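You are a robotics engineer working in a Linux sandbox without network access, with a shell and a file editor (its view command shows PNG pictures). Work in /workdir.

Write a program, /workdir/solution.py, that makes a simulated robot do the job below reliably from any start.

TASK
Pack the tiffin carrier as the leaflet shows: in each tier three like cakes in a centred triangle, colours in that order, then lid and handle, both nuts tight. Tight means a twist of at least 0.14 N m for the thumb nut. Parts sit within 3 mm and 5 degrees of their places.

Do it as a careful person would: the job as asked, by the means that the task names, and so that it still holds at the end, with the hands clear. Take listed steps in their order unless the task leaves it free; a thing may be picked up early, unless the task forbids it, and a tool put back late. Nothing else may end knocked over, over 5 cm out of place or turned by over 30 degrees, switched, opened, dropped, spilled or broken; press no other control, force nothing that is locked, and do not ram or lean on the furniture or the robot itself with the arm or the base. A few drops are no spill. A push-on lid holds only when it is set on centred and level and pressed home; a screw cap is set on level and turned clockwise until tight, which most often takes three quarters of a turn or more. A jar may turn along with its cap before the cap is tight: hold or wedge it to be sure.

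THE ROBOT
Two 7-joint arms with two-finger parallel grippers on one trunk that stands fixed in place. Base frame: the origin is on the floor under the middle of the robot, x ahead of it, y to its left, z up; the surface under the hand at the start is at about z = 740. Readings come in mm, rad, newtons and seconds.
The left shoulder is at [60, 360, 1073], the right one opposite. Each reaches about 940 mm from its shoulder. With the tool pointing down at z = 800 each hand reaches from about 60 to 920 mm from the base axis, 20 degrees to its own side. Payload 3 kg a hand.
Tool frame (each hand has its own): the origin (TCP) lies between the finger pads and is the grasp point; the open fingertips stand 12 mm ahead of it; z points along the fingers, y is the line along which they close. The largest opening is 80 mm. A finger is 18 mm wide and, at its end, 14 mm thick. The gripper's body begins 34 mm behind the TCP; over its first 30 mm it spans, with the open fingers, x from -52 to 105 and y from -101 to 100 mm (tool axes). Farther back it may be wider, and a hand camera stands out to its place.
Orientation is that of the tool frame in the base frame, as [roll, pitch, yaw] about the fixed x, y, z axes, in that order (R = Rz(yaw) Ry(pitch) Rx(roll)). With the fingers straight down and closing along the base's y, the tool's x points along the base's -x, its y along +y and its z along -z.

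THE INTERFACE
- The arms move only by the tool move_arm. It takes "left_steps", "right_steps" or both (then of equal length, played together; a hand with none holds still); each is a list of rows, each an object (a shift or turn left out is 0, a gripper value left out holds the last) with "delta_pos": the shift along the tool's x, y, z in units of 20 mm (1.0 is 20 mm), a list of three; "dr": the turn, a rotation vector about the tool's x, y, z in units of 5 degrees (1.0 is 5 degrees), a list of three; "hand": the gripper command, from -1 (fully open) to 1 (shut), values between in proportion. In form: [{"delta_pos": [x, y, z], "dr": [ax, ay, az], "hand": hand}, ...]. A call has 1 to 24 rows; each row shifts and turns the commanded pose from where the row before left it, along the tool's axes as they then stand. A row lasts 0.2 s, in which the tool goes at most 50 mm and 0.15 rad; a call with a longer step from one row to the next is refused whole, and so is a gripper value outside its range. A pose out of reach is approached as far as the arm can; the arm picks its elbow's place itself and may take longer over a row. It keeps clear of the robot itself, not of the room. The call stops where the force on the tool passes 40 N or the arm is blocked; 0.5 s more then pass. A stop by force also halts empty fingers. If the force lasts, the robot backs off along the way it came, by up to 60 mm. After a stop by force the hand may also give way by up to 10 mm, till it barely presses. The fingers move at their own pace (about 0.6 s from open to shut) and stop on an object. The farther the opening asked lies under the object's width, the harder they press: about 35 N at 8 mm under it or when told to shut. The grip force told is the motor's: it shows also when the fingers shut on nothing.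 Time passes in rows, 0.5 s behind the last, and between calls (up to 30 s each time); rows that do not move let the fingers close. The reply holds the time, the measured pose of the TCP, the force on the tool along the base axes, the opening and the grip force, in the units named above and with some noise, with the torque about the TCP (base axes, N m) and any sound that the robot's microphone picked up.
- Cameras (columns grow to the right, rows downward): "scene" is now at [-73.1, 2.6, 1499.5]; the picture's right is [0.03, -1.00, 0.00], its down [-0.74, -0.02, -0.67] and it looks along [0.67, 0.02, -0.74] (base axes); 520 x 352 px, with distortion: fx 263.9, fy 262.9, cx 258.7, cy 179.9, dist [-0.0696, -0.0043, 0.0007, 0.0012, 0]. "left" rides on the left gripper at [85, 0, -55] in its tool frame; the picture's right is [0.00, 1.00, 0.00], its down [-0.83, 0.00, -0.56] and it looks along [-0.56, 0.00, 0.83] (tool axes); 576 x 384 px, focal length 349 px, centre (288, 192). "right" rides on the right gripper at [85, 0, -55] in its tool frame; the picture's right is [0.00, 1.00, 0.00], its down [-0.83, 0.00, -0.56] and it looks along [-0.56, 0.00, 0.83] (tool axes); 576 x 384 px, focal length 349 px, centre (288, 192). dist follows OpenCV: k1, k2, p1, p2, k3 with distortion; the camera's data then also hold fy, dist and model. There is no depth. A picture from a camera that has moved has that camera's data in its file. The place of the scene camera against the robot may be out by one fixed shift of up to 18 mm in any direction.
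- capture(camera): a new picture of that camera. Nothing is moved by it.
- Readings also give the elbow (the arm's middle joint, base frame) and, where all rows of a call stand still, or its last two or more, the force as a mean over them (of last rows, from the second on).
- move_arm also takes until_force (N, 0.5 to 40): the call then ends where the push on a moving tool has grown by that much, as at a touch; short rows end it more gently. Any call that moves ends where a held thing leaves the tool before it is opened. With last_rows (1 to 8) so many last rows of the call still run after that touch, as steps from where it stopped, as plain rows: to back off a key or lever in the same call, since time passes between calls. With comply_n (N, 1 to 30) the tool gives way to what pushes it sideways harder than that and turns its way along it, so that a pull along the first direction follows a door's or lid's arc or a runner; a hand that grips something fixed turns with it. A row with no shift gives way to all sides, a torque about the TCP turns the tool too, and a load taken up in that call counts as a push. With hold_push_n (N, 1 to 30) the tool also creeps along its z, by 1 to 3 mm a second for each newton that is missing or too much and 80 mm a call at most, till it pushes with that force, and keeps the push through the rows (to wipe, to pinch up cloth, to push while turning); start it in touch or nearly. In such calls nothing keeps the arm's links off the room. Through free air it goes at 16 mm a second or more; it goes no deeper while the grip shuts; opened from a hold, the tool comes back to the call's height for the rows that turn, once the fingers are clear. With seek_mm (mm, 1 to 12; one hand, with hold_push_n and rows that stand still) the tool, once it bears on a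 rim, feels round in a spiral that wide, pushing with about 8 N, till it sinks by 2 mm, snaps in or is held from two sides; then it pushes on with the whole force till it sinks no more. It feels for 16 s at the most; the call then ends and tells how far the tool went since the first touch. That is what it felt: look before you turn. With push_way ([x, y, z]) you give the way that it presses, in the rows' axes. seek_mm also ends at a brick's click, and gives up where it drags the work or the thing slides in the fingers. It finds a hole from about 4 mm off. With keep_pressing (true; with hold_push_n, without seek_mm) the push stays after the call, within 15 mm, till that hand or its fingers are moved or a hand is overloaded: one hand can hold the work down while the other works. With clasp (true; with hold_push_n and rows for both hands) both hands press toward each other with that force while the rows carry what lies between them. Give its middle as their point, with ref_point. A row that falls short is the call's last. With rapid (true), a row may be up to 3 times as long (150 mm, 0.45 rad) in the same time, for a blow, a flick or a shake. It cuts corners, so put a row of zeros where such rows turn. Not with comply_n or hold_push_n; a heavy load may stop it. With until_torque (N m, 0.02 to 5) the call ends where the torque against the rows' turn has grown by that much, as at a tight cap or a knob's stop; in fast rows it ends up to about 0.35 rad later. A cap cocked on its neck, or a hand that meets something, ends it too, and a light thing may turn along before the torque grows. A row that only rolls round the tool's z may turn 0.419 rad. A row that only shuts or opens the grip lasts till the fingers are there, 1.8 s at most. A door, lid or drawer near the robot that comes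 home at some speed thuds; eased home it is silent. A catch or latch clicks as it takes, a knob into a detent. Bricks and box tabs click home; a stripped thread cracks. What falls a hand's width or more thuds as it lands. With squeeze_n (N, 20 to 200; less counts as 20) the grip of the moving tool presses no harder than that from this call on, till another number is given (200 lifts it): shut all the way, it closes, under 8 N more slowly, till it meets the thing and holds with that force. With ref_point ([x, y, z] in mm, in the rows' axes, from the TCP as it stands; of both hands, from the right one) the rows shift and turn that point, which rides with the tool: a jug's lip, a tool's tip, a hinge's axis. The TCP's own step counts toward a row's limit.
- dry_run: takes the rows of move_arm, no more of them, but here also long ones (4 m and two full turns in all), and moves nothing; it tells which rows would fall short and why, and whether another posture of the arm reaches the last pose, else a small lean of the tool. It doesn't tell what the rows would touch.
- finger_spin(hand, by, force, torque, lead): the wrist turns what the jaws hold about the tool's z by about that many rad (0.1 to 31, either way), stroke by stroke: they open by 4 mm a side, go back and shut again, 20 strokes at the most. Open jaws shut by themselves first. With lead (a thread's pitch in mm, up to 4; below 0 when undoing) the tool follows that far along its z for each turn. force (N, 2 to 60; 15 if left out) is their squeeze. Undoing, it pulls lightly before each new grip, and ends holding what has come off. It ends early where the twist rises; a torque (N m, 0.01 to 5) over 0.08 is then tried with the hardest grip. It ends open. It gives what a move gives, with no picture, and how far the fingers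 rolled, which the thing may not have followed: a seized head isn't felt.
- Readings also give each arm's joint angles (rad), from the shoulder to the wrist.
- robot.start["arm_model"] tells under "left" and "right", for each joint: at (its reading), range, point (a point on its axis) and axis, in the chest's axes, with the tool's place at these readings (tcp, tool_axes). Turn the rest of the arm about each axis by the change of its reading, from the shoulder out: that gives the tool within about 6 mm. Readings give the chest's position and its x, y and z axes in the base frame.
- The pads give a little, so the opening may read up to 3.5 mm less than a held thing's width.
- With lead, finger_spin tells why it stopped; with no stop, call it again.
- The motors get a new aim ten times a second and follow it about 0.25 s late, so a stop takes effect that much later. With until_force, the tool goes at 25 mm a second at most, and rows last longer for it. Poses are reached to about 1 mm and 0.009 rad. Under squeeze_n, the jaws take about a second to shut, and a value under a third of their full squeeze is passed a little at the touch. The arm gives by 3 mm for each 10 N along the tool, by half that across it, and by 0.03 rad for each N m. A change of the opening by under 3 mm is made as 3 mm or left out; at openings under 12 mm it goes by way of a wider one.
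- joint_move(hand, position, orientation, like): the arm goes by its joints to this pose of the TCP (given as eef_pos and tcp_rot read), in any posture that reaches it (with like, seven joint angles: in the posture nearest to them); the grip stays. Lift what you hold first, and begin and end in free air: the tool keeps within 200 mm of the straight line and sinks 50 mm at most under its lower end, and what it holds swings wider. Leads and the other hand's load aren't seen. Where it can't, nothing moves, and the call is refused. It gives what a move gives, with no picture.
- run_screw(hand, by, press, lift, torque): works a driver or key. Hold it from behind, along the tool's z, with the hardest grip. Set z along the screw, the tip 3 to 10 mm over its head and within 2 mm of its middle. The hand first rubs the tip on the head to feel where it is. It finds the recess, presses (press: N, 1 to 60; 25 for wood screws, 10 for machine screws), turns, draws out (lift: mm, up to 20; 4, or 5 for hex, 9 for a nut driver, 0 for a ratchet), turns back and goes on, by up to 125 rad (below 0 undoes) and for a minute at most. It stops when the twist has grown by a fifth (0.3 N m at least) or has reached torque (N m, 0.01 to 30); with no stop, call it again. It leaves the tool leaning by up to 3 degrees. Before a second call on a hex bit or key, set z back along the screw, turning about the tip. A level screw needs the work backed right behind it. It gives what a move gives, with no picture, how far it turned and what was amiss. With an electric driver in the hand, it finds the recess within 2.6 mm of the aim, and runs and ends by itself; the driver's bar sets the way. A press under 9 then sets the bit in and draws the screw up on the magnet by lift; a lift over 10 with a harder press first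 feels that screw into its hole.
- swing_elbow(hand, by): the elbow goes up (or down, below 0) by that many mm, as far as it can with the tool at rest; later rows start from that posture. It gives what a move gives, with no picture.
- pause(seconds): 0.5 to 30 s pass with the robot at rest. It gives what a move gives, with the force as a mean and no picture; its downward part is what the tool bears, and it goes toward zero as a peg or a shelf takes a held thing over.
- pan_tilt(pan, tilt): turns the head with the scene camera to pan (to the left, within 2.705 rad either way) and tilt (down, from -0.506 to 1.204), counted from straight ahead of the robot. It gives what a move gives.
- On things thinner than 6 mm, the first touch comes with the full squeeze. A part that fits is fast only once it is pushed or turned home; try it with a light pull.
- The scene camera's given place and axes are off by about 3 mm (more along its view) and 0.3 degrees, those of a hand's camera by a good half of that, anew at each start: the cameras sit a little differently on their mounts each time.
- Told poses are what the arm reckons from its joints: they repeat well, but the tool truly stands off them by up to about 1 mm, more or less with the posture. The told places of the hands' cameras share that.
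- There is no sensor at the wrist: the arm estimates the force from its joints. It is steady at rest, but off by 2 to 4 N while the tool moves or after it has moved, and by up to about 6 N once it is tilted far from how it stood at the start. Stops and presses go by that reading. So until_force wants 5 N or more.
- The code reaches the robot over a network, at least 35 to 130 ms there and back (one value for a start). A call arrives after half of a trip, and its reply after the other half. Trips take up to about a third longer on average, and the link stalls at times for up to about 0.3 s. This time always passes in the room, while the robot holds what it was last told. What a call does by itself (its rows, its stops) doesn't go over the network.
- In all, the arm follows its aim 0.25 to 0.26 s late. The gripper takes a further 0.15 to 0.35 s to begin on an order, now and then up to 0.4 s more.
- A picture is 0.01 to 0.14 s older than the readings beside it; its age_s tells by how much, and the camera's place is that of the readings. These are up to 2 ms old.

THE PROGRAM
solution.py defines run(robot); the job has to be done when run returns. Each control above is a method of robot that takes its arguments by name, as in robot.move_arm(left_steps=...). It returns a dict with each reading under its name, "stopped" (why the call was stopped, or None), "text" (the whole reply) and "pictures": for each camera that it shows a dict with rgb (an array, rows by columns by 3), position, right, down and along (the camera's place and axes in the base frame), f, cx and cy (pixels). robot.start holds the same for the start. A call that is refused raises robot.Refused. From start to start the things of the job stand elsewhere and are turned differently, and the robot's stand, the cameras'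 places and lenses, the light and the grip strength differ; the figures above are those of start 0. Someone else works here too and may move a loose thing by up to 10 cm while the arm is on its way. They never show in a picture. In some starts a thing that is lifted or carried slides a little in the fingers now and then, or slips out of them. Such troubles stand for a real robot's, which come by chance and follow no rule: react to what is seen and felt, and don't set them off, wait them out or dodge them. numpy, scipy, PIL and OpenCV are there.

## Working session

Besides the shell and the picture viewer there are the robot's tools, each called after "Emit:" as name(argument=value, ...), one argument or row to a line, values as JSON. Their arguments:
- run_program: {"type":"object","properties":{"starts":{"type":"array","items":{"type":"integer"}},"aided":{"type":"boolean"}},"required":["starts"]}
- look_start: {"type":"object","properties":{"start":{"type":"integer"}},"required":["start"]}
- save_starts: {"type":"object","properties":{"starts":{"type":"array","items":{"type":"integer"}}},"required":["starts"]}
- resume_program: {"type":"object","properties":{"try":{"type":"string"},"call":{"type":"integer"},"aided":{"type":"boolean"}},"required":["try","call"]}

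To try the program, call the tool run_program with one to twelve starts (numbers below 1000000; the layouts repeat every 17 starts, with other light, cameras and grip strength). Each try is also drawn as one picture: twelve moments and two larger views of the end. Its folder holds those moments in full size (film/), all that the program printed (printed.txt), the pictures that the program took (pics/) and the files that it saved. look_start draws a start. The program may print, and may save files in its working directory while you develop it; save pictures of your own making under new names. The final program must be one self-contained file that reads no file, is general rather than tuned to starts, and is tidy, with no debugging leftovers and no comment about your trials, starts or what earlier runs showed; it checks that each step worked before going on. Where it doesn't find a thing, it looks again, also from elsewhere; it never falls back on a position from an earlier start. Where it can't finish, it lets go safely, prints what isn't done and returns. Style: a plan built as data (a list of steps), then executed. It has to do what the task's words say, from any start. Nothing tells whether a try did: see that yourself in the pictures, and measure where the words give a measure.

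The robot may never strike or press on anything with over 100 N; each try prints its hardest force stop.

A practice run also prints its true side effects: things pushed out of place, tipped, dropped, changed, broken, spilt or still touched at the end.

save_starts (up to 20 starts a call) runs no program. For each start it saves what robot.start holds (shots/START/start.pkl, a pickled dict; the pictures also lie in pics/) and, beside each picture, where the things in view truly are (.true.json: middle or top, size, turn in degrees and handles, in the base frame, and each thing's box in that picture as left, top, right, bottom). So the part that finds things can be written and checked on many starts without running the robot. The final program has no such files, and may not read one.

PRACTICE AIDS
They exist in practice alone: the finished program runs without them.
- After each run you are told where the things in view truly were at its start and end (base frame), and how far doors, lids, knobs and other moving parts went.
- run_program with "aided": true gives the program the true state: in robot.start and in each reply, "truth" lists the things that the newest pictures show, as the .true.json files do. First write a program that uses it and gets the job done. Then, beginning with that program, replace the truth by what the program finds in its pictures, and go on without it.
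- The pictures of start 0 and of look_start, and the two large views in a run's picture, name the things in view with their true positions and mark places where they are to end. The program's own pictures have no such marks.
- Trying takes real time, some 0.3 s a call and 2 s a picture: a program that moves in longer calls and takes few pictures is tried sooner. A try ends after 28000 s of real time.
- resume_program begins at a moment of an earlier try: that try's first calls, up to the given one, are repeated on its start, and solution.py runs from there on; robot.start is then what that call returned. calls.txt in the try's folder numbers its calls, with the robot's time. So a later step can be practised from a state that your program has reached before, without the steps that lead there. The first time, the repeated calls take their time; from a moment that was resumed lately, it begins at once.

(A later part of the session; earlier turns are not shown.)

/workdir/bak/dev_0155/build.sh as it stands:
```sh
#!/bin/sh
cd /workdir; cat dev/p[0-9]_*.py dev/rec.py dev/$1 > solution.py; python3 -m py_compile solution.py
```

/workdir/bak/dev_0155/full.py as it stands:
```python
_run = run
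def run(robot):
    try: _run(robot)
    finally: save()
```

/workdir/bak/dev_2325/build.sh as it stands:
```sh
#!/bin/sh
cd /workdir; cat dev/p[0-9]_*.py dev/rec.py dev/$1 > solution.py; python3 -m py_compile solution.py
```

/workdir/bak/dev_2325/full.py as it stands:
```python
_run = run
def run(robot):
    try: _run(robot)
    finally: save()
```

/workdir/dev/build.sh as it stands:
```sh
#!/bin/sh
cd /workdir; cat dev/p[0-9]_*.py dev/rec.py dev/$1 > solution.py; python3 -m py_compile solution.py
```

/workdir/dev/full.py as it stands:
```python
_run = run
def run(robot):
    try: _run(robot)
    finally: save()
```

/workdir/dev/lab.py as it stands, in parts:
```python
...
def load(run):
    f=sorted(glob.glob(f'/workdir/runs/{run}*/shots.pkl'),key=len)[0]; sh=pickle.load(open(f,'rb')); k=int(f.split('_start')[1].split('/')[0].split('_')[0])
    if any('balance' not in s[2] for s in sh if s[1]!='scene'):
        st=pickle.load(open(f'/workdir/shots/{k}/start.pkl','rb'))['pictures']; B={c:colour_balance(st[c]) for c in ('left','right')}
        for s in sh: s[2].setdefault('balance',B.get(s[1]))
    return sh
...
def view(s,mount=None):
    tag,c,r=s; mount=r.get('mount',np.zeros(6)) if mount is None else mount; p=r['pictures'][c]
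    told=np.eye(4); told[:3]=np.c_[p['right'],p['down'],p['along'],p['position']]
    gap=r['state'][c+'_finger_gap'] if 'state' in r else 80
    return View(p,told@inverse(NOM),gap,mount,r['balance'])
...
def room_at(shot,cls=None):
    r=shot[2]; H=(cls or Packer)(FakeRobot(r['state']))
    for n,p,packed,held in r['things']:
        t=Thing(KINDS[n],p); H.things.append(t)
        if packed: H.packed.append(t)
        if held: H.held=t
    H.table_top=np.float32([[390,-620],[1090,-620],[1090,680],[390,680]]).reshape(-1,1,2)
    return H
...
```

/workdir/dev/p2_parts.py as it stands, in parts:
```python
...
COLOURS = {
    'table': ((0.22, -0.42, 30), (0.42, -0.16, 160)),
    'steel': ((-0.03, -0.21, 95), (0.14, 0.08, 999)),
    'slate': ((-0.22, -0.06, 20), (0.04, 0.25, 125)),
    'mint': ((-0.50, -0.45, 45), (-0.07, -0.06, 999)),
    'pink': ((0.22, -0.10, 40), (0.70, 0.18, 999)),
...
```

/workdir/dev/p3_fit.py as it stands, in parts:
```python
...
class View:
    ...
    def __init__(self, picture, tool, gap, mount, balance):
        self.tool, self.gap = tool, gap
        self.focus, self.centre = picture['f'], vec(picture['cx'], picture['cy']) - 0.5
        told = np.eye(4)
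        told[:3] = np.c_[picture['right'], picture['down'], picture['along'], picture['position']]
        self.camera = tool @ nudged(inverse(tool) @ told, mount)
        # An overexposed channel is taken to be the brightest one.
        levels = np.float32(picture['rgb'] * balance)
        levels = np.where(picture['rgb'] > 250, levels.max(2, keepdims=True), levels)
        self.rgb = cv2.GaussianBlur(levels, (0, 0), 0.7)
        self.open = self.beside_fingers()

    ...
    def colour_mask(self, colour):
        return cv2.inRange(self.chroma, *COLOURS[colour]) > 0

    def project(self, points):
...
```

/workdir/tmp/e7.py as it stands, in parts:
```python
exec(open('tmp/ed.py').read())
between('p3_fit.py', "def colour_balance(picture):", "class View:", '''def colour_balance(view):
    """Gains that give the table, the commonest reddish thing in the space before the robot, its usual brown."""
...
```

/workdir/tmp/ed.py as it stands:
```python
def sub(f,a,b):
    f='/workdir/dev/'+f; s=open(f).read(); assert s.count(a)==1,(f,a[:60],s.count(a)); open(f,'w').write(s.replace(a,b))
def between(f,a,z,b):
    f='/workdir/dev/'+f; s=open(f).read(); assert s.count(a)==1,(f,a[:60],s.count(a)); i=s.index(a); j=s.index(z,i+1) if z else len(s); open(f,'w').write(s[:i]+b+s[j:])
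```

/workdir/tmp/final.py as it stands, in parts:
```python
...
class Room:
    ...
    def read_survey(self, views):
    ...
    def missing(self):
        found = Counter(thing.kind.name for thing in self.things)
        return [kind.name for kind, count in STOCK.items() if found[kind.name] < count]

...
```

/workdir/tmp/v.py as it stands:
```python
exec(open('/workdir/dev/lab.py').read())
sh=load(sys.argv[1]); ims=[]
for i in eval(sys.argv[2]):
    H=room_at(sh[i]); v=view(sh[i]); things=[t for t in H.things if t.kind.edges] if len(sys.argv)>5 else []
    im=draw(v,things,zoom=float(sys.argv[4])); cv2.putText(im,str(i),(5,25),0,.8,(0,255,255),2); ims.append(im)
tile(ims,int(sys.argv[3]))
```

Emit:
run_program(
  starts=[265,246,272,284,139,254,277,212,256,243,281,298],
)

```text
start 265: the program ran to its end; ended at 37 s after 21 calls; force stops 0; side effects: none; picture: runs/077_start265/film.png
truly, at the start (base frame, mm): tiffin frame middle [690.0, 0.0, 830.0], turned -90.0 degrees; tiffin tier middle [732.0, 205.0, 763.0], turned -79.0 degrees; ang ku cake middle [488.0, 74.0, 751.0], turned 17.0 degrees; ang ku cake middle [483.0, -264.0, 755.0], turned 113.0 degrees; ang ku cake middle [711.0, -441.0, 751.0], turned 69.0 degrees; tiffin tier middle [853.0, -197.0, 763.0], turned 11.0 degrees; pandan cup cake middle [508.0, -1.0, 751.0], turned 67.0 degrees; pandan cup cake middle [556.0, -468.0, 751.0], turned 6.0 degrees; pandan cup cake middle [536.0, -358.0, 757.0], turned 92.0 degrees; tiffin tier middle [617.0, 417.0, 763.0], turned 172.0 degrees; apam cake middle [604.0, -130.0, 759.0], turned -117.0 degrees; apam cake middle [585.0, -231.0, 759.0], turned 79.0 degrees; apam cake middle [491.0, -100.0, 753.0], turned 76.0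 degrees; tiffin lid middle [537.0, 181.0, 755.0], turned -87.0 degrees; tiffin handle middle [582.0, 7.0, 762.0], turned -81.0 degrees; thumb nut middle [836.0, 373.0, 747.0], turned 163.0 degrees
truly, at the end (base frame, mm): tiffin frame middle [690.0, 0.0, 830.0], turned -90.0 degrees; tiffin tier middle [732.0, 205.0, 763.0], turned -79.0 degrees; ang ku cake middle [488.0, 74.0, 751.0], turned 17.0 degrees; ang ku cake middle [483.0, -264.0, 755.0], turned 113.0 degrees; ang ku cake middle [711.0, -441.0, 751.0], turned 69.0 degrees; tiffin tier middle [853.0, -197.0, 763.0], turned 11.0 degrees; pandan cup cake middle [508.0, -1.0, 751.0], turned 67.0 degrees; pandan cup cake middle [556.0, -468.0, 751.0], turned 6.0 degrees; pandan cup cake middle [536.0, -358.0, 757.0], turned 92.0 degrees; tiffin tier middle [617.0, 417.0, 763.0], turned 172.0 degrees; apam cake middle [604.0, -130.0, 759.0], turned -117.0 degrees; apam cake middle [585.0, -231.0, 759.0], turned 79.0 degrees; apam cake middle [491.0, -100.0, 753.0], turned 76.0 degrees; tiffin lid middle [537.0, 181.0, 755.0], turned -87.0 degrees; tiffin handle middle [582.0, 7.0, 762.0], turned -81.0 degrees; thumb nut middle [836.0, 373.0, 747.0], turned 163.0 degrees
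The carrier is packed.

start 246: the program ran to its end; ended at 38 s after 21 calls; force stops 0; side effects: none; picture: runs/077_start246/film.png
truly, at the start (base frame, mm): tiffin frame middle [649.0, -11.0, 830.0], turned -92.0 degrees; tiffin tier middle [793.0, 213.0, 763.0], turned 140.0 degrees; ang ku cake middle [793.0, 65.0, 751.0], turned 78.0 degrees; ang ku cake middle [548.0, -241.0, 757.0], turned 91.0 degrees; ang ku cake middle [685.0, -365.0, 751.0], turned -42.0 degrees; tiffin tier middle [806.0, -217.0, 763.0], turned 152.0 degrees; pandan cup cake middle [483.0, -166.0, 751.0], turned -155.0 degrees; pandan cup cake middle [466.0, -272.0, 751.0], turned -78.0 degrees; pandan cup cake middle [798.0, -464.0, 751.0], turned 105.0 degrees; tiffin tier middle [568.0, 436.0, 763.0], turned 164.0 degrees; apam cake middle [585.0, -430.0, 759.0], turned -123.0 degrees; apam cake middle [648.0, -166.0, 758.0], turned 143.0 degrees; apam cake middle [477.0, -339.0, 753.0], turned -78.0 degrees; tiffin lid middle [546.0, 211.0, 755.0], turned -102.0 degrees; tiffin handle middle [509.0, 8.0, 762.0], turned 102.0 degrees; thumb nut middle [728.0, 354.0, 747.0], turned 43.0 degrees
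truly, at the end (base frame, mm): tiffin frame middle [649.0, -11.0, 830.0], turned -92.0 degrees; tiffin tier middle [793.0, 213.0, 763.0], turned 140.0 degrees; ang ku cake middle [793.0, 65.0, 751.0], turned 78.0 degrees; ang ku cake middle [548.0, -241.0, 757.0], turned 91.0 degrees; ang ku cake middle [685.0, -365.0, 751.0], turned -42.0 degrees; tiffin tier middle [806.0, -217.0, 763.0], turned 152.0 degrees; pandan cup cake middle [483.0, -166.0, 751.0], turned -155.0 degrees; pandan cup cake middle [466.0, -272.0, 751.0], turned -78.0 degrees; pandan cup cake middle [798.0, -464.0, 751.0], turned 105.0 degrees; tiffin tier middle [568.0, 436.0, 763.0], turned 164.0 degrees; apam cake middle [585.0, -430.0, 759.0], turned -123.0 degrees; apam cake middle [648.0, -166.0, 758.0], turned 143.0 degrees; apam cake middle [477.0, -339.0, 753.0], turned -78.0 degrees; tiffin lid middle [546.0, 211.0, 755.0], turned -102.0 degrees; tiffin handle middle [509.0, 8.0, 762.0], turned 102.0 degrees; thumb nut middle [728.0, 354.0, 747.0], turned 43.0 degrees
The carrier is packed.

start 272: the program ran to its end; ended at 73 s after 42 calls; force stops 0; side effects: none; picture: runs/077_start272/film.png
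truly, at the start (base frame, mm): tiffin frame middle [643.0, 101.0, 830.0], turned -92.0 degrees; tiffin tier middle [695.0, 310.0, 763.0], turned -78.0 degrees; ang ku cake middle [422.0, 40.0, 751.0], turned -162.0 degrees; ang ku cake middle [785.0, -260.0, 751.0], turned -114.0 degrees; ang ku cake middle [414.0, -215.0, 751.0], turned -58.0 degrees; tiffin tier middle [718.0, -113.0, 763.0], turned -94.0 degrees; pandan cup cake middle [573.0, -229.0, 757.0], turned -112.0 degrees; pandan cup cake middle [417.0, -132.0, 751.0], turned 4.0 degrees; pandan cup cake middle [685.0, -339.0, 751.0], turned 87.0 degrees; tiffin tier middle [828.0, 552.0, 763.0], turned -171.0 degrees; apam cake middle [416.0, 145.0, 753.0], turned 149.0 degrees; apam cake middle [717.0, -273.0, 753.0], turned 84.0 degrees; apam cake middle [537.0, -60.0, 759.0], turned -111.0 degrees; tiffin lid middle [493.0, 315.0, 755.0], turned -117.0 degrees; tiffin handle middle [503.0, 95.0, 762.0], turned -110.0 degrees; thumb nut middle [859.0, 350.0, 747.0], turned 42.0 degrees
truly, at the end (base frame, mm): tiffin frame middle [643.0, 101.0, 830.0], turned -92.0 degrees; tiffin tier middle [695.0, 310.0, 763.0], turned -78.0 degrees; ang ku cake middle [422.0, 40.0, 751.0], turned -162.0 degrees; ang ku cake middle [785.0, -260.0, 751.0], turned -114.0 degrees; ang ku cake middle [414.0, -215.0, 751.0], turned -58.0 degrees; tiffin tier middle [718.0, -113.0, 763.0], turned -94.0 degrees; pandan cup cake middle [573.0, -229.0, 757.0], turned -112.0 degrees; pandan cup cake middle [417.0, -132.0, 751.0], turned 4.0 degrees; pandan cup cake middle [685.0, -339.0, 751.0], turned 87.0 degrees; tiffin tier middle [828.0, 552.0, 763.0], turned -171.0 degrees; apam cake middle [416.0, 145.0,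 753.0], turned 149.0 degrees; apam cake middle [717.0, -273.0, 753.0], turned 84.0 degrees; apam cake middle [537.0, -60.0, 759.0], turned -111.0 degrees; tiffin lid middle [493.0, 315.0, 755.0], turned -117.0 degrees; tiffin handle middle [503.0, 95.0, 762.0], turned -110.0 degrees; thumb nut middle [859.0, 350.0, 747.0], turned 42.0 degrees
The carrier is packed.

start 284: the program ran to its end; ended at 39 s after 22 calls; force stops 0; side effects: none; picture: runs/077_start284/film.png
truly, at the start (base frame, mm): tiffin frame middle [752.0, 35.0, 830.0], turned -162.0 degrees; tiffin tier middle [792.0, 254.0, 763.0], turned -85.0 degrees; ang ku cake middle [658.0, -476.0, 751.0], turned -21.0 degrees; ang ku cake middle [534.0, -199.0, 751.0], turned -67.0 degrees; ang ku cake middle [699.0, -309.0, 755.0], turned -39.0 degrees; tiffin tier middle [783.0, -165.0, 763.0], turned -84.0 degrees; pandan cup cake middle [822.0, -359.0, 751.0], turned -72.0 degrees; pandan cup cake middle [530.0, -294.0, 751.0], turned -82.0 degrees; pandan cup cake middle [736.0, -428.0, 751.0], turned -30.0 degrees; tiffin tier middle [750.0, 513.0, 763.0], turned -104.0 degrees; apam cake middle [494.0, -97.0, 753.0], turned 147.0 degrees; apam cake middle [596.0, -357.0, 759.0], turned -159.0 degrees; apam cake middle [675.0, -387.0, 759.0], turned 5.0 degrees; tiffin lid middle [610.0, 297.0, 755.0], turned -88.0 degrees; tiffin handle middle [591.0, 118.0, 762.0], turned -73.0 degrees; thumb nut middle [524.0, 404.0, 747.0], turned -82.0 degrees
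truly, at the end (base frame, mm): tiffin frame middle [752.0, 35.0, 830.0], turned -162.0 degrees; tiffin tier middle [792.0, 254.0, 763.0], turned -85.0 degrees; ang ku cake middle [658.0, -476.0, 751.0], turned -21.0 degrees; ang ku cake middle [534.0, -199.0, 751.0], turned -67.0 degrees; ang ku cake middle [699.0, -309.0, 755.0], turned -39.0 degrees; tiffin tier middle [783.0, -165.0, 763.0], turned -84.0 degrees; pandan cup cake middle [822.0, -359.0, 751.0], turned -72.0 degrees; pandan cup cake middle [530.0, -294.0, 751.0], turned -82.0 degrees; pandan cup cake middle [736.0, -428.0, 751.0], turned -30.0 degrees; tiffin tier middle [750.0, 513.0, 763.0], turned -104.0 degrees; apam cake middle [494.0, -97.0, 753.0], turned 147.0 degrees; apam cake middle [596.0, -357.0, 759.0], turned -159.0 degrees; apam cake middle [675.0, -387.0, 759.0], turned 5.0 degrees; tiffin lid middle [610.0, 297.0, 755.0], turned -88.0 degrees; tiffin handle middle [591.0, 118.0, 762.0], turned -73.0 degrees; thumb nut middle [524.0, 404.0, 747.0], turned -82.0 degrees
The carrier is packed.

start 139: the program ran to its end; ended at 36 s after 21 calls; force stops 0; side effects: none; picture: runs/077_start139/film.png
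truly, at the start (base frame, mm): tiffin frame middle [761.0, 91.0, 830.0], turned -88.0 degrees; tiffin tier middle [811.0, 325.0, 763.0], turned 4.0 degrees; ang ku cake middle [525.0, -186.0, 751.0], turned -134.0 degrees; ang ku cake middle [540.0, -92.0, 754.0], turned 90.0 degrees; ang ku cake middle [609.0, -64.0, 757.0], turned 110.0 degrees; tiffin tier middle [850.0, -154.0, 763.0], turned -7.0 degrees; pandan cup cake middle [809.0, -271.0, 751.0], turned 151.0 degrees; pandan cup cake middle [872.0, 21.0, 751.0], turned -144.0 degrees; pandan cup cake middle [603.0, -175.0, 757.0], turned -107.0 degrees; tiffin tier middle [788.0, 557.0, 763.0], turned -101.0 degrees; apam cake middle [601.0, -343.0, 759.0], turned 25.0 degrees; apam cake middle [547.0, 71.0, 753.0], turned -128.0 degrees; apam cake middle [757.0, -377.0, 753.0], turned -94.0 degrees; tiffin lid middle [600.0, 304.0, 755.0], turned -79.0 degrees; tiffin handle middle [616.0, 95.0, 762.0], turned -89.0 degrees; thumb nut middle [898.0, 168.0, 747.0], turned 61.0 degrees
truly, at the end (base frame, mm): tiffin frame middle [761.0, 91.0, 830.0], turned -88.0 degrees; tiffin tier middle [811.0, 325.0, 763.0], turned 4.0 degrees; ang ku cake middle [525.0, -186.0, 751.0], turned -134.0 degrees; ang ku cake middle [540.0, -92.0, 754.0], turned 90.0 degrees; ang ku cake middle [609.0, -64.0, 757.0], turned 110.0 degrees; tiffin tier middle [850.0, -154.0, 763.0], turned -7.0 degrees; pandan cup cake middle [809.0, -271.0, 751.0], turned 151.0 degrees; pandan cup cake middle [872.0, 21.0, 751.0], turned -144.0 degrees; pandan cup cake middle [603.0, -175.0, 757.0], turned -107.0 degrees; tiffin tier middle [788.0, 557.0, 763.0], turned -101.0 degrees; apam cake middle [601.0, -343.0, 759.0], turned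 25.0 degrees; apam cake middle [547.0, 71.0, 753.0], turned -128.0 degrees; apam cake middle [757.0, -377.0, 753.0], turned -94.0 degrees; tiffin lid middle [600.0, 304.0, 755.0], turned -79.0 degrees; tiffin handle middle [616.0, 95.0, 762.0], turned -89.0 degrees; thumb nut middle [746.0, -316.0, 747.0], turned -139.0 degrees
The carrier is packed.

start 254: the program ran to its end; ended at 36 s after 21 calls; force stops 0; side effects: none; picture: runs/077_start254/film.png
truly, at the start (base frame, mm): tiffin frame middle [602.0, 39.0, 830.0], turned -86.0 degrees; tiffin tier middle [655.0, 278.0, 763.0], turned -113.0 degrees; ang ku cake middle [737.0, -30.0, 751.0], turned -54.0 degrees; ang ku cake middle [518.0, -226.0, 757.0], turned 19.0 degrees; ang ku cake middle [544.0, -499.0, 751.0], turned -48.0 degrees; tiffin tier middle [685.0, -176.0, 763.0], turned 104.0 degrees; pandan cup cake middle [537.0, -290.0, 757.0], turned 164.0 degrees; pandan cup cake middle [612.0, -407.0, 751.0], turned 73.0 degrees; pandan cup cake middle [474.0, -79.0, 757.0], turned 119.0 degrees; tiffin tier middle [435.0, 445.0, 763.0], turned 15.0 degrees; apam cake middle [398.0, -397.0, 757.0], turned 41.0 degrees; apam cake middle [376.0, -63.0, 753.0], turned -58.0 degrees; apam cake middle [656.0, -333.0, 753.0], turned 41.0 degrees; tiffin lid middle [474.0, 246.0, 755.0], turned -88.0 degrees; tiffin handle middle [445.0, 67.0, 762.0], turned 49.0 degrees; thumb nut middle [813.0, 286.0, 747.0], turned -99.0 degrees
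truly, at the end (base frame, mm): tiffin frame middle [602.0, 39.0, 830.0], turned -86.0 degrees; tiffin tier middle [655.0, 278.0, 763.0], turned -113.0 degrees; ang ku cake middle [737.0, -30.0, 751.0], turned -54.0 degrees; ang ku cake middle [518.0, -226.0, 757.0], turned 19.0 degrees; ang ku cake middle [544.0, -499.0, 751.0], turned -48.0 degrees; tiffin tier middle [685.0, -176.0, 763.0], turned 104.0 degrees; pandan cup cake middle [537.0, -290.0, 757.0], turned 164.0 degrees; pandan cup cake middle [612.0, -407.0, 751.0], turned 73.0 degrees; pandan cup cake middle [474.0, -79.0, 757.0], turned 119.0 degrees; tiffin tier middle [435.0, 445.0, 763.0], turned 15.0 degrees; apam cake middle [398.0, -397.0, 757.0], turned 41.0 degrees; apam cake middle [376.0, -63.0, 753.0], turned -58.0 degrees; apam cake middle [656.0, -333.0, 753.0], turned 41.0 degrees; tiffin lid middle [474.0, 246.0, 755.0], turned -88.0 degrees; tiffin handle middle [445.0, 67.0, 762.0], turned 49.0 degrees; thumb nut middle [813.0, 286.0, 747.0], turned -99.0 degrees
The carrier is packed.

start 277: the program ran to its end; ended at 37 s after 21 calls; force stops 0; side effects: none; picture: runs/077_start277/film.png
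truly, at the start (base frame, mm): tiffin frame middle [653.0, 120.0, 830.0], turned 180.0 degrees; tiffin tier middle [726.0, 321.0, 763.0], turned -86.0 degrees; ang ku cake middle [667.0, -325.0, 751.0], turned 134.0 degrees; ang ku cake middle [448.0, 138.0, 751.0], turned -92.0 degrees; ang ku cake middle [447.0, 30.0, 751.0], turned -4.0 degrees; tiffin tier middle [829.0, -245.0, 763.0], turned -66.0 degrees; pandan cup cake middle [530.0, -311.0, 757.0], turned 79.0 degrees; pandan cup cake middle [466.0, -322.0, 757.0], turned 115.0 degrees; pandan cup cake middle [554.0, -185.0, 757.0], turned 33.0 degrees; tiffin tier middle [606.0, 537.0, 763.0], turned -172.0 degrees; apam cake middle [648.0, -403.0, 753.0], turned 129.0 degrees; apam cake middle [410.0, -140.0, 753.0], turned -100.0 degrees; apam cake middle [571.0, -26.0, 759.0], turned -141.0 degrees; tiffin lid middle [534.0, 345.0, 755.0], turned -70.0 degrees; tiffin handle middle [517.0, 118.0, 762.0], turned -91.0 degrees; thumb nut middle [766.0, 497.0, 747.0], turned -115.0 degrees
truly, at the end (base frame, mm): tiffin frame middle [653.0, 120.0, 830.0], turned 180.0 degrees; tiffin tier middle [726.0, 321.0, 763.0], turned -86.0 degrees; ang ku cake middle [667.0, -325.0, 751.0], turned 134.0 degrees; ang ku cake middle [448.0, 138.0, 751.0], turned -92.0 degrees; ang ku cake middle [447.0, 30.0, 751.0], turned -4.0 degrees; tiffin tier middle [829.0, -245.0, 763.0], turned -66.0 degrees; pandan cup cake middle [530.0, -311.0, 757.0], turned 79.0 degrees; pandan cup cake middle [466.0, -322.0, 757.0], turned 115.0 degrees; pandan cup cake middle [554.0, -185.0, 757.0], turned 33.0 degrees; tiffin tier middle [606.0, 537.0, 763.0], turned -172.0 degrees; apam cake middle [648.0, -403.0, 753.0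], turned 129.0 degrees; apam cake middle [410.0, -140.0, 753.0], turned -100.0 degrees; apam cake middle [571.0, -26.0, 759.0], turned -141.0 degrees; tiffin lid middle [534.0, 345.0, 755.0], turned -70.0 degrees; tiffin handle middle [517.0, 118.0, 762.0], turned -91.0 degrees; thumb nut middle [766.0, 497.0, 747.0], turned -115.0 degrees
The carrier is packed.

start 212: the program ran to its end; ended at 38 s after 22 calls; force stops 0; side effects: none; picture: runs/077_start212/film.png
truly, at the start (base frame, mm): tiffin frame middle [649.0, -11.0, 830.0], turned -92.0 degrees; tiffin tier middle [793.0, 213.0, 763.0], turned 140.0 degrees; ang ku cake middle [793.0, 65.0, 751.0], turned 78.0 degrees; ang ku cake middle [548.0, -241.0, 757.0], turned 91.0 degrees; ang ku cake middle [685.0, -365.0, 751.0], turned -42.0 degrees; tiffin tier middle [806.0, -217.0, 763.0], turned 152.0 degrees; pandan cup cake middle [483.0, -166.0, 751.0], turned -155.0 degrees; pandan cup cake middle [466.0, -272.0, 751.0], turned -78.0 degrees; pandan cup cake middle [798.0, -464.0, 751.0], turned 105.0 degrees; tiffin tier middle [568.0, 436.0, 763.0], turned 164.0 degrees; apam cake middle [585.0, -430.0, 759.0], turned -123.0 degrees; apam cake middle [648.0, -166.0, 758.0], turned 143.0 degrees; apam cake middle [477.0, -339.0, 753.0], turned -78.0 degrees; tiffin lid middle [546.0, 211.0, 755.0], turned -102.0 degrees; tiffin handle middle [509.0, 8.0, 762.0], turned 102.0 degrees; thumb nut middle [728.0, 354.0, 747.0], turned 43.0 degrees
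truly, at the end (base frame, mm): tiffin frame middle [649.0, -11.0, 830.0], turned -92.0 degrees; tiffin tier middle [793.0, 213.0, 763.0], turned 140.0 degrees; ang ku cake middle [793.0, 65.0, 751.0], turned 78.0 degrees; ang ku cake middle [548.0, -241.0, 757.0], turned 91.0 degrees; ang ku cake middle [685.0, -365.0, 751.0], turned -42.0 degrees; tiffin tier middle [806.0, -217.0, 763.0], turned 152.0 degrees; pandan cup cake middle [483.0, -166.0, 751.0], turned -155.0 degrees; pandan cup cake middle [466.0, -272.0, 751.0], turned -78.0 degrees; pandan cup cake middle [798.0, -464.0, 751.0], turned 105.0 degrees; tiffin tier middle [568.0, 436.0, 763.0], turned 164.0 degrees; apam cake middle [585.0, -430.0, 759.0], turned -123.0 degrees; apam cake middle [648.0, -166.0, 758.0], turned 143.0 degrees; apam cake middle [477.0, -339.0, 753.0], turned -78.0 degrees; tiffin lid middle [546.0, 211.0, 755.0], turned -102.0 degrees; tiffin handle middle [509.0, 8.0, 762.0], turned 102.0 degrees; thumb nut middle [728.0, 354.0, 747.0], turned 43.0 degrees
The carrier is packed.

start 256: the program ran to its end; ended at 37 s after 21 calls; force stops 0; side effects: none; picture: runs/077_start256/film.png
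truly, at the start (base frame, mm): tiffin frame middle [671.0, 48.0, 830.0], turned -77.0 degrees; tiffin tier middle [686.0, 250.0, 763.0], turned 178.0 degrees; ang ku cake middle [559.0, -221.0, 757.0], turned -50.0 degrees; ang ku cake middle [836.0, -362.0, 751.0], turned -113.0 degrees; ang ku cake middle [713.0, -333.0, 751.0], turned -42.0 degrees; tiffin tier middle [726.0, -187.0, 763.0], turned 30.0 degrees; pandan cup cake middle [485.0, -227.0, 757.0], turned -2.0 degrees; pandan cup cake middle [798.0, -46.0, 751.0], turned -70.0 degrees; pandan cup cake middle [467.0, -339.0, 757.0], turned 141.0 degrees; tiffin tier middle [739.0, 509.0, 763.0], turned -29.0 degrees; apam cake middle [462.0, 119.0, 753.0], turned 110.0 degrees; apam cake middle [512.0, -457.0, 753.0], turned 128.0 degrees; apam cake middle [719.0, -426.0, 753.0], turned -77.0 degrees; tiffin lid middle [502.0, 284.0, 755.0], turned -81.0 degrees; tiffin handle middle [528.0, 42.0, 762.0], turned -82.0 degrees; thumb nut middle [735.0, 348.0, 747.0], turned 106.0 degrees
truly, at the end (base frame, mm): tiffin frame middle [671.0, 48.0, 830.0], turned -77.0 degrees; tiffin tier middle [686.0, 250.0, 763.0], turned 178.0 degrees; ang ku cake middle [559.0, -221.0, 757.0], turned -50.0 degrees; ang ku cake middle [836.0, -362.0, 751.0], turned -113.0 degrees; ang ku cake middle [713.0, -333.0, 751.0], turned -42.0 degrees; tiffin tier middle [726.0, -187.0, 763.0], turned 30.0 degrees; pandan cup cake middle [485.0, -227.0, 757.0], turned -2.0 degrees; pandan cup cake middle [798.0, -46.0, 751.0], turned -70.0 degrees; pandan cup cake middle [467.0, -339.0, 757.0], turned 141.0 degrees; tiffin tier middle [739.0, 509.0, 763.0], turned -29.0 degrees; apam cake middle [462.0, 119.0, 753.0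], turned 110.0 degrees; apam cake middle [512.0, -457.0, 753.0], turned 128.0 degrees; apam cake middle [719.0, -426.0, 753.0], turned -77.0 degrees; tiffin lid middle [502.0, 284.0, 755.0], turned -81.0 degrees; tiffin handle middle [528.0, 42.0, 762.0], turned -82.0 degrees; thumb nut middle [735.0, 348.0, 747.0], turned 106.0 degrees
The carrier is packed.

start 243: the program ran to its end; ended at 37 s after 21 calls; force stops 0; side effects: none; picture: runs/077_start243/film.png
truly, at the start (base frame, mm): tiffin frame middle [653.0, 120.0, 830.0], turned 180.0 degrees; tiffin tier middle [726.0, 321.0, 763.0], turned -86.0 degrees; ang ku cake middle [667.0, -325.0, 751.0], turned 134.0 degrees; ang ku cake middle [448.0, 138.0, 751.0], turned -92.0 degrees; ang ku cake middle [447.0, 30.0, 751.0], turned -4.0 degrees; tiffin tier middle [829.0, -245.0, 763.0], turned -66.0 degrees; pandan cup cake middle [530.0, -311.0, 757.0], turned 79.0 degrees; pandan cup cake middle [466.0, -322.0, 757.0], turned 115.0 degrees; pandan cup cake middle [554.0, -185.0, 757.0], turned 33.0 degrees; tiffin tier middle [606.0, 537.0, 763.0], turned -172.0 degrees; apam cake middle [648.0, -403.0, 753.0], turned 129.0 degrees; apam cake middle [410.0, -140.0, 753.0], turned -100.0 degrees; apam cake middle [571.0, -26.0, 759.0], turned -141.0 degrees; tiffin lid middle [534.0, 345.0, 755.0], turned -70.0 degrees; tiffin handle middle [517.0, 118.0, 762.0], turned -91.0 degrees; thumb nut middle [766.0, 497.0, 747.0], turned -115.0 degrees
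truly, at the end (base frame, mm): tiffin frame middle [653.0, 120.0, 830.0], turned 180.0 degrees; tiffin tier middle [726.0, 321.0, 763.0], turned -86.0 degrees; ang ku cake middle [667.0, -325.0, 751.0], turned 134.0 degrees; ang ku cake middle [448.0, 138.0, 751.0], turned -92.0 degrees; ang ku cake middle [447.0, 30.0, 751.0], turned -4.0 degrees; tiffin tier middle [829.0, -245.0, 763.0], turned -66.0 degrees; pandan cup cake middle [530.0, -311.0, 757.0], turned 79.0 degrees; pandan cup cake middle [466.0, -322.0, 757.0], turned 115.0 degrees; pandan cup cake middle [554.0, -185.0, 757.0], turned 33.0 degrees; tiffin tier middle [606.0, 537.0, 763.0], turned -172.0 degrees; apam cake middle [648.0, -403.0, 753.0], turned 129.0 degrees; apam cake middle [410.0, -140.0, 753.0], turned -100.0 degrees; apam cake middle [571.0, -26.0, 759.0], turned -141.0 degrees; tiffin lid middle [534.0, 345.0, 755.0], turned -70.0 degrees; tiffin handle middle [517.0, 118.0, 762.0], turned -91.0 degrees; thumb nut middle [771.0, -6.0, 747.0], turned -31.0 degrees
The carrier is packed.

start 281: the program ran to its end; ended at 38 s after 21 calls; force stops 0; side effects: none; picture: runs/077_start281/film.png
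truly, at the start (base frame, mm): tiffin frame middle [673.0, 144.0, 830.0], turned -88.0 degrees; tiffin tier middle [769.0, 387.0, 763.0], turned -73.0 degrees; ang ku cake middle [817.0, 166.0, 751.0], turned 42.0 degrees; ang ku cake middle [472.0, -8.0, 751.0], turned 99.0 degrees; ang ku cake middle [669.0, -240.0, 751.0], turned -160.0 degrees; tiffin tier middle [790.0, -78.0, 763.0], turned -169.0 degrees; pandan cup cake middle [482.0, 216.0, 751.0], turned -25.0 degrees; pandan cup cake middle [495.0, 80.0, 751.0], turned -129.0 degrees; pandan cup cake middle [483.0, -231.0, 751.0], turned 157.0 degrees; tiffin tier middle [661.0, 607.0, 763.0], turned 99.0 degrees; apam cake middle [590.0, -289.0, 759.0], turned -54.0 degrees; apam cake middle [518.0, -292.0, 759.0], turned -109.0 degrees; apam cake middle [730.0, -220.0, 753.0], turned -81.0 degrees; tiffin lid middle [573.0, 365.0, 755.0], turned -86.0 degrees; tiffin handle middle [559.0, 165.0, 762.0], turned -96.0 degrees; thumb nut middle [876.0, 101.0, 747.0], turned 21.0 degrees
truly, at the end (base frame, mm): tiffin frame middle [673.0, 144.0, 830.0], turned -88.0 degrees; tiffin tier middle [769.0, 387.0, 763.0], turned -73.0 degrees; ang ku cake middle [817.0, 166.0, 751.0], turned 42.0 degrees; ang ku cake middle [472.0, -8.0, 751.0], turned 99.0 degrees; ang ku cake middle [669.0, -240.0, 751.0], turned -160.0 degrees; tiffin tier middle [790.0, -78.0, 763.0], turned -169.0 degrees; pandan cup cake middle [482.0, 216.0, 751.0], turned -25.0 degrees; pandan cup cake middle [495.0, 80.0, 751.0], turned -129.0 degrees; pandan cup cake middle [483.0, -231.0, 751.0], turned 157.0 degrees; tiffin tier middle [661.0, 607.0, 763.0], turned 99.0 degrees; apam cake middle [590.0, -289.0, 759.0], turned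 -54.0 degrees; apam cake middle [518.0, -292.0, 759.0], turned -109.0 degrees; apam cake middle [730.0, -220.0, 753.0], turned -81.0 degrees; tiffin lid middle [573.0, 365.0, 755.0], turned -86.0 degrees; tiffin handle middle [559.0, 165.0, 762.0], turned -96.0 degrees; thumb nut middle [841.0, -211.0, 747.0], turned -107.0 degrees
The carrier is packed.

start 298: the program ran to its end; ended at 38 s after 22 calls; force stops 0; side effects: none; picture: runs/077_start298/film.png
truly, at the start (base frame, mm): tiffin frame middle [673.0, 144.0, 830.0], turned -88.0 degrees; tiffin tier middle [769.0, 387.0, 763.0], turned -73.0 degrees; ang ku cake middle [817.0, 166.0, 751.0], turned 42.0 degrees; ang ku cake middle [472.0, -9.0, 751.0], turned 99.0 degrees; ang ku cake middle [669.0, -240.0, 751.0], turned -160.0 degrees; tiffin tier middle [790.0, -78.0, 763.0], turned -169.0 degrees; pandan cup cake middle [482.0, 216.0, 751.0], turned -25.0 degrees; pandan cup cake middle [495.0, 80.0, 751.0], turned -129.0 degrees; pandan cup cake middle [483.0, -231.0, 751.0], turned 157.0 degrees; tiffin tier middle [662.0, 607.0, 763.0], turned 99.0 degrees; apam cake middle [590.0, -289.0, 759.0], turned -54.0 degrees; apam cake middle [518.0, -292.0, 759.0], turned -109.0 degrees; apam cake middle [729.0, -221.0, 753.0], turned -81.0 degrees; tiffin lid middle [573.0, 365.0, 755.0], turned -86.0 degrees; tiffin handle middle [559.0, 165.0, 762.0], turned -96.0 degrees; thumb nut middle [876.0, 101.0, 747.0], turned 21.0 degrees
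truly, at the end (base frame, mm): tiffin frame middle [673.0, 144.0, 830.0], turned -88.0 degrees; tiffin tier middle [769.0, 387.0, 763.0], turned -73.0 degrees; ang ku cake middle [817.0, 166.0, 751.0], turned 42.0 degrees; ang ku cake middle [472.0, -9.0, 751.0], turned 99.0 degrees; ang ku cake middle [669.0, -240.0, 751.0], turned -160.0 degrees; tiffin tier middle [790.0, -78.0, 763.0], turned -169.0 degrees; pandan cup cake middle [482.0, 216.0, 751.0], turned -25.0 degrees; pandan cup cake middle [495.0, 80.0, 751.0], turned -129.0 degrees; pandan cup cake middle [483.0, -231.0, 751.0], turned 157.0 degrees; tiffin tier middle [662.0, 607.0, 763.0], turned 99.0 degrees; apam cake middle [590.0, -289.0, 759.0], turned -54.0 degrees; apam cake middle [518.0, -292.0, 759.0], turned -109.0 degrees; apam cake middle [729.0, -221.0, 753.0], turned -81.0 degrees; tiffin lid middle [573.0, 365.0, 755.0], turned -86.0 degrees; tiffin handle middle [559.0, 165.0, 762.0], turned -96.0 degrees; thumb nut middle [841.0, -212.0, 747.0], turned -108.0 degrees
The carrier is packed.
```

```bash
cd /workdir && cat > tmp/t124.py <<'E'
exec(open('/workdir/dev/lab.py').read())
for run in sys.argv[1:]:
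    sh=load(run)[:8]
    R=room_at(sh[0]); V=[view(x) for x in sh]; R.read_survey(V)
    W={}
    for t in R.things: W.setdefault(t.kind.name,[]).append((t.likeness,t.support))
    print(run[-8:],R.missing(),' '.join('%s %.2f%s'%(k[:1]+k[-4:],min(x[0] for x in v),'/%.2f'%min(x[1] for x in v) if v[0][1] else '') for k,v in W.items() if min(x[0] for x in v)<0.7 or 0<min(x[1] for x in v)<0.75),flush=True)
E
python3 tmp/t124.py 077_start{265,246,272,284,139,254} > tmp/a.txt & python3 tmp/t124.py 077_start{277,212,256,243,281,298} > tmp/b.txt; wait; cat tmp/a.txt tmp/b.txt; python3 tmp/v.py 077_start272 "[0,1,2,3,6,7]" 3 1
```

```text
start265 [] llid 0.49/1.00 ctier 0.48/0.69 gcake 0.70/0.70
start246 [] gcake 0.51/0.95 ycake 0.97/0.67
start272 ['cream tier'] 
start284 [] gcake 0.66/0.96
start139 [] 
start254 [] 
start277 [] frame 0.88/0.70 gcake 0.83/0.69
start212 [] 
start256 [] gcake 0.92/0.73
start243 [] gcake 0.82/0.53
start281 [] gcake 0.69/0.97
start298 [] gcake 0.67/0.85
```

View /workdir/tmp/s.png

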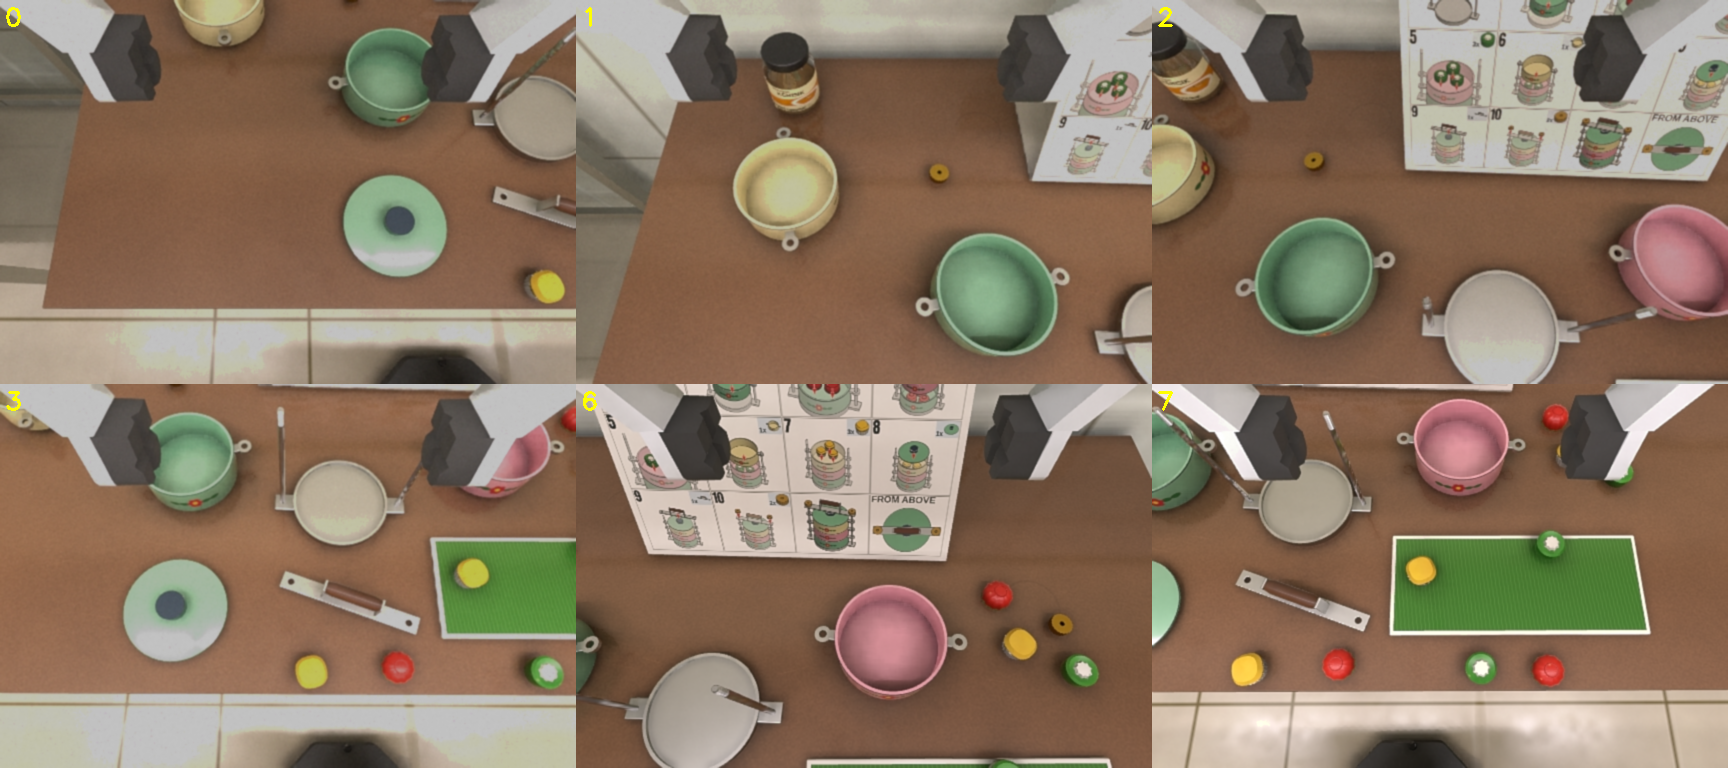

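```bash
cd /workdir && python3 - <<'E'
exec(open('tmp/ed.py').read())
between('p3_fit.py',"        # An overexposed channel is taken","        self.open = self.beside","""        # An overexposed channel is taken to be the brightest one, and may be brighter still.
        levels, self.overexposed = np.float32(picture['rgb'] * balance), picture['rgb'] > 250
        self.rgb = cv2.GaussianBlur(np.where(self.overexposed, levels.max(2, keepdims=True), levels), (0, 0), 0.7)
""")
sub('p3_fit.py',"""        return cv2.inRange(self.chroma, *COLOURS[colour]) > 0
""","""        (low, high), doubt = COLOURS[colour], np.float32(0.15) * self.overexposed
        return ((self.chroma + doubt[..., [0, 2, 1]] >= low) & (self.chroma - doubt[..., 1:2] <= high)).all(2)
""")
E
python3 tmp/t124.py 077_start{265,246,272,284,139,254} > tmp/a.txt & python3 tmp/t124.py 077_start{277,212,256,243,281,298} > tmp/b.txt; wait; cat tmp/a.txt tmp/b.txt; python3 tmp/v.py 077_start265 "[0,1,2,3,6,7]" 3 1
```

```text
start265 [] ctier 0.80/0.69 gcake 0.72/0.70
start246 [] gcake 0.51/0.95 ycake 0.97/0.67
start272 [] 
start284 [] gcake 0.66/0.96
start139 [] 
start254 [] 
start277 [] frame 0.88/0.70 gcake 0.83/0.69
start212 [] 
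start256 [] gcake 0.92/0.73
start243 [] gcake 0.82/0.53
start281 [] gcake 0.69/0.97
start298 [] gcake 0.67/0.85
```

View /workdir/tmp/s.png

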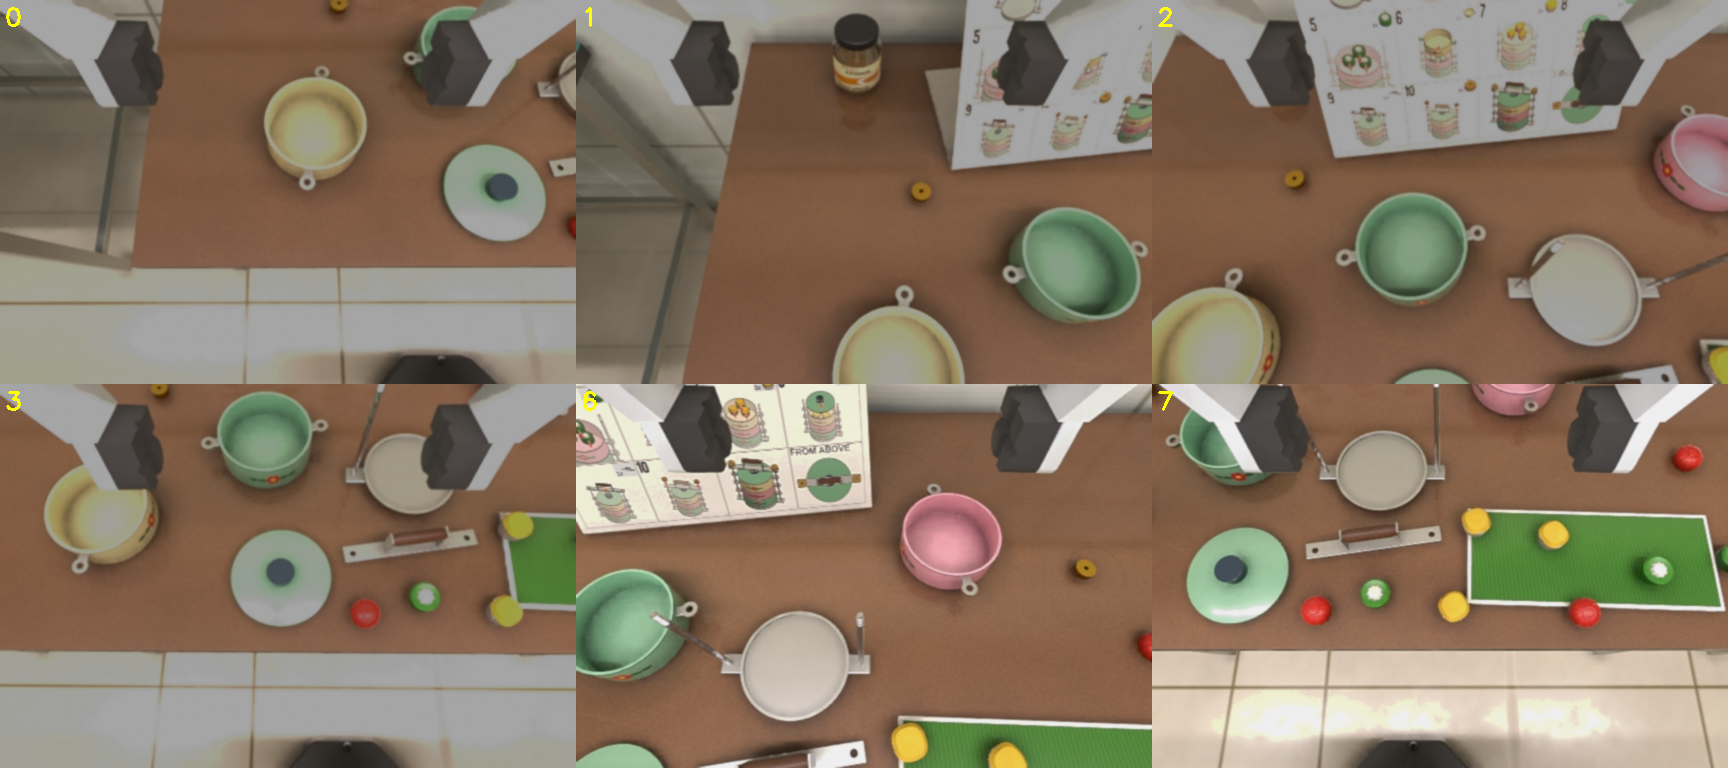

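```bash
cd /workdir && sh dev/build.sh full.py
```

```text
(no output)
```

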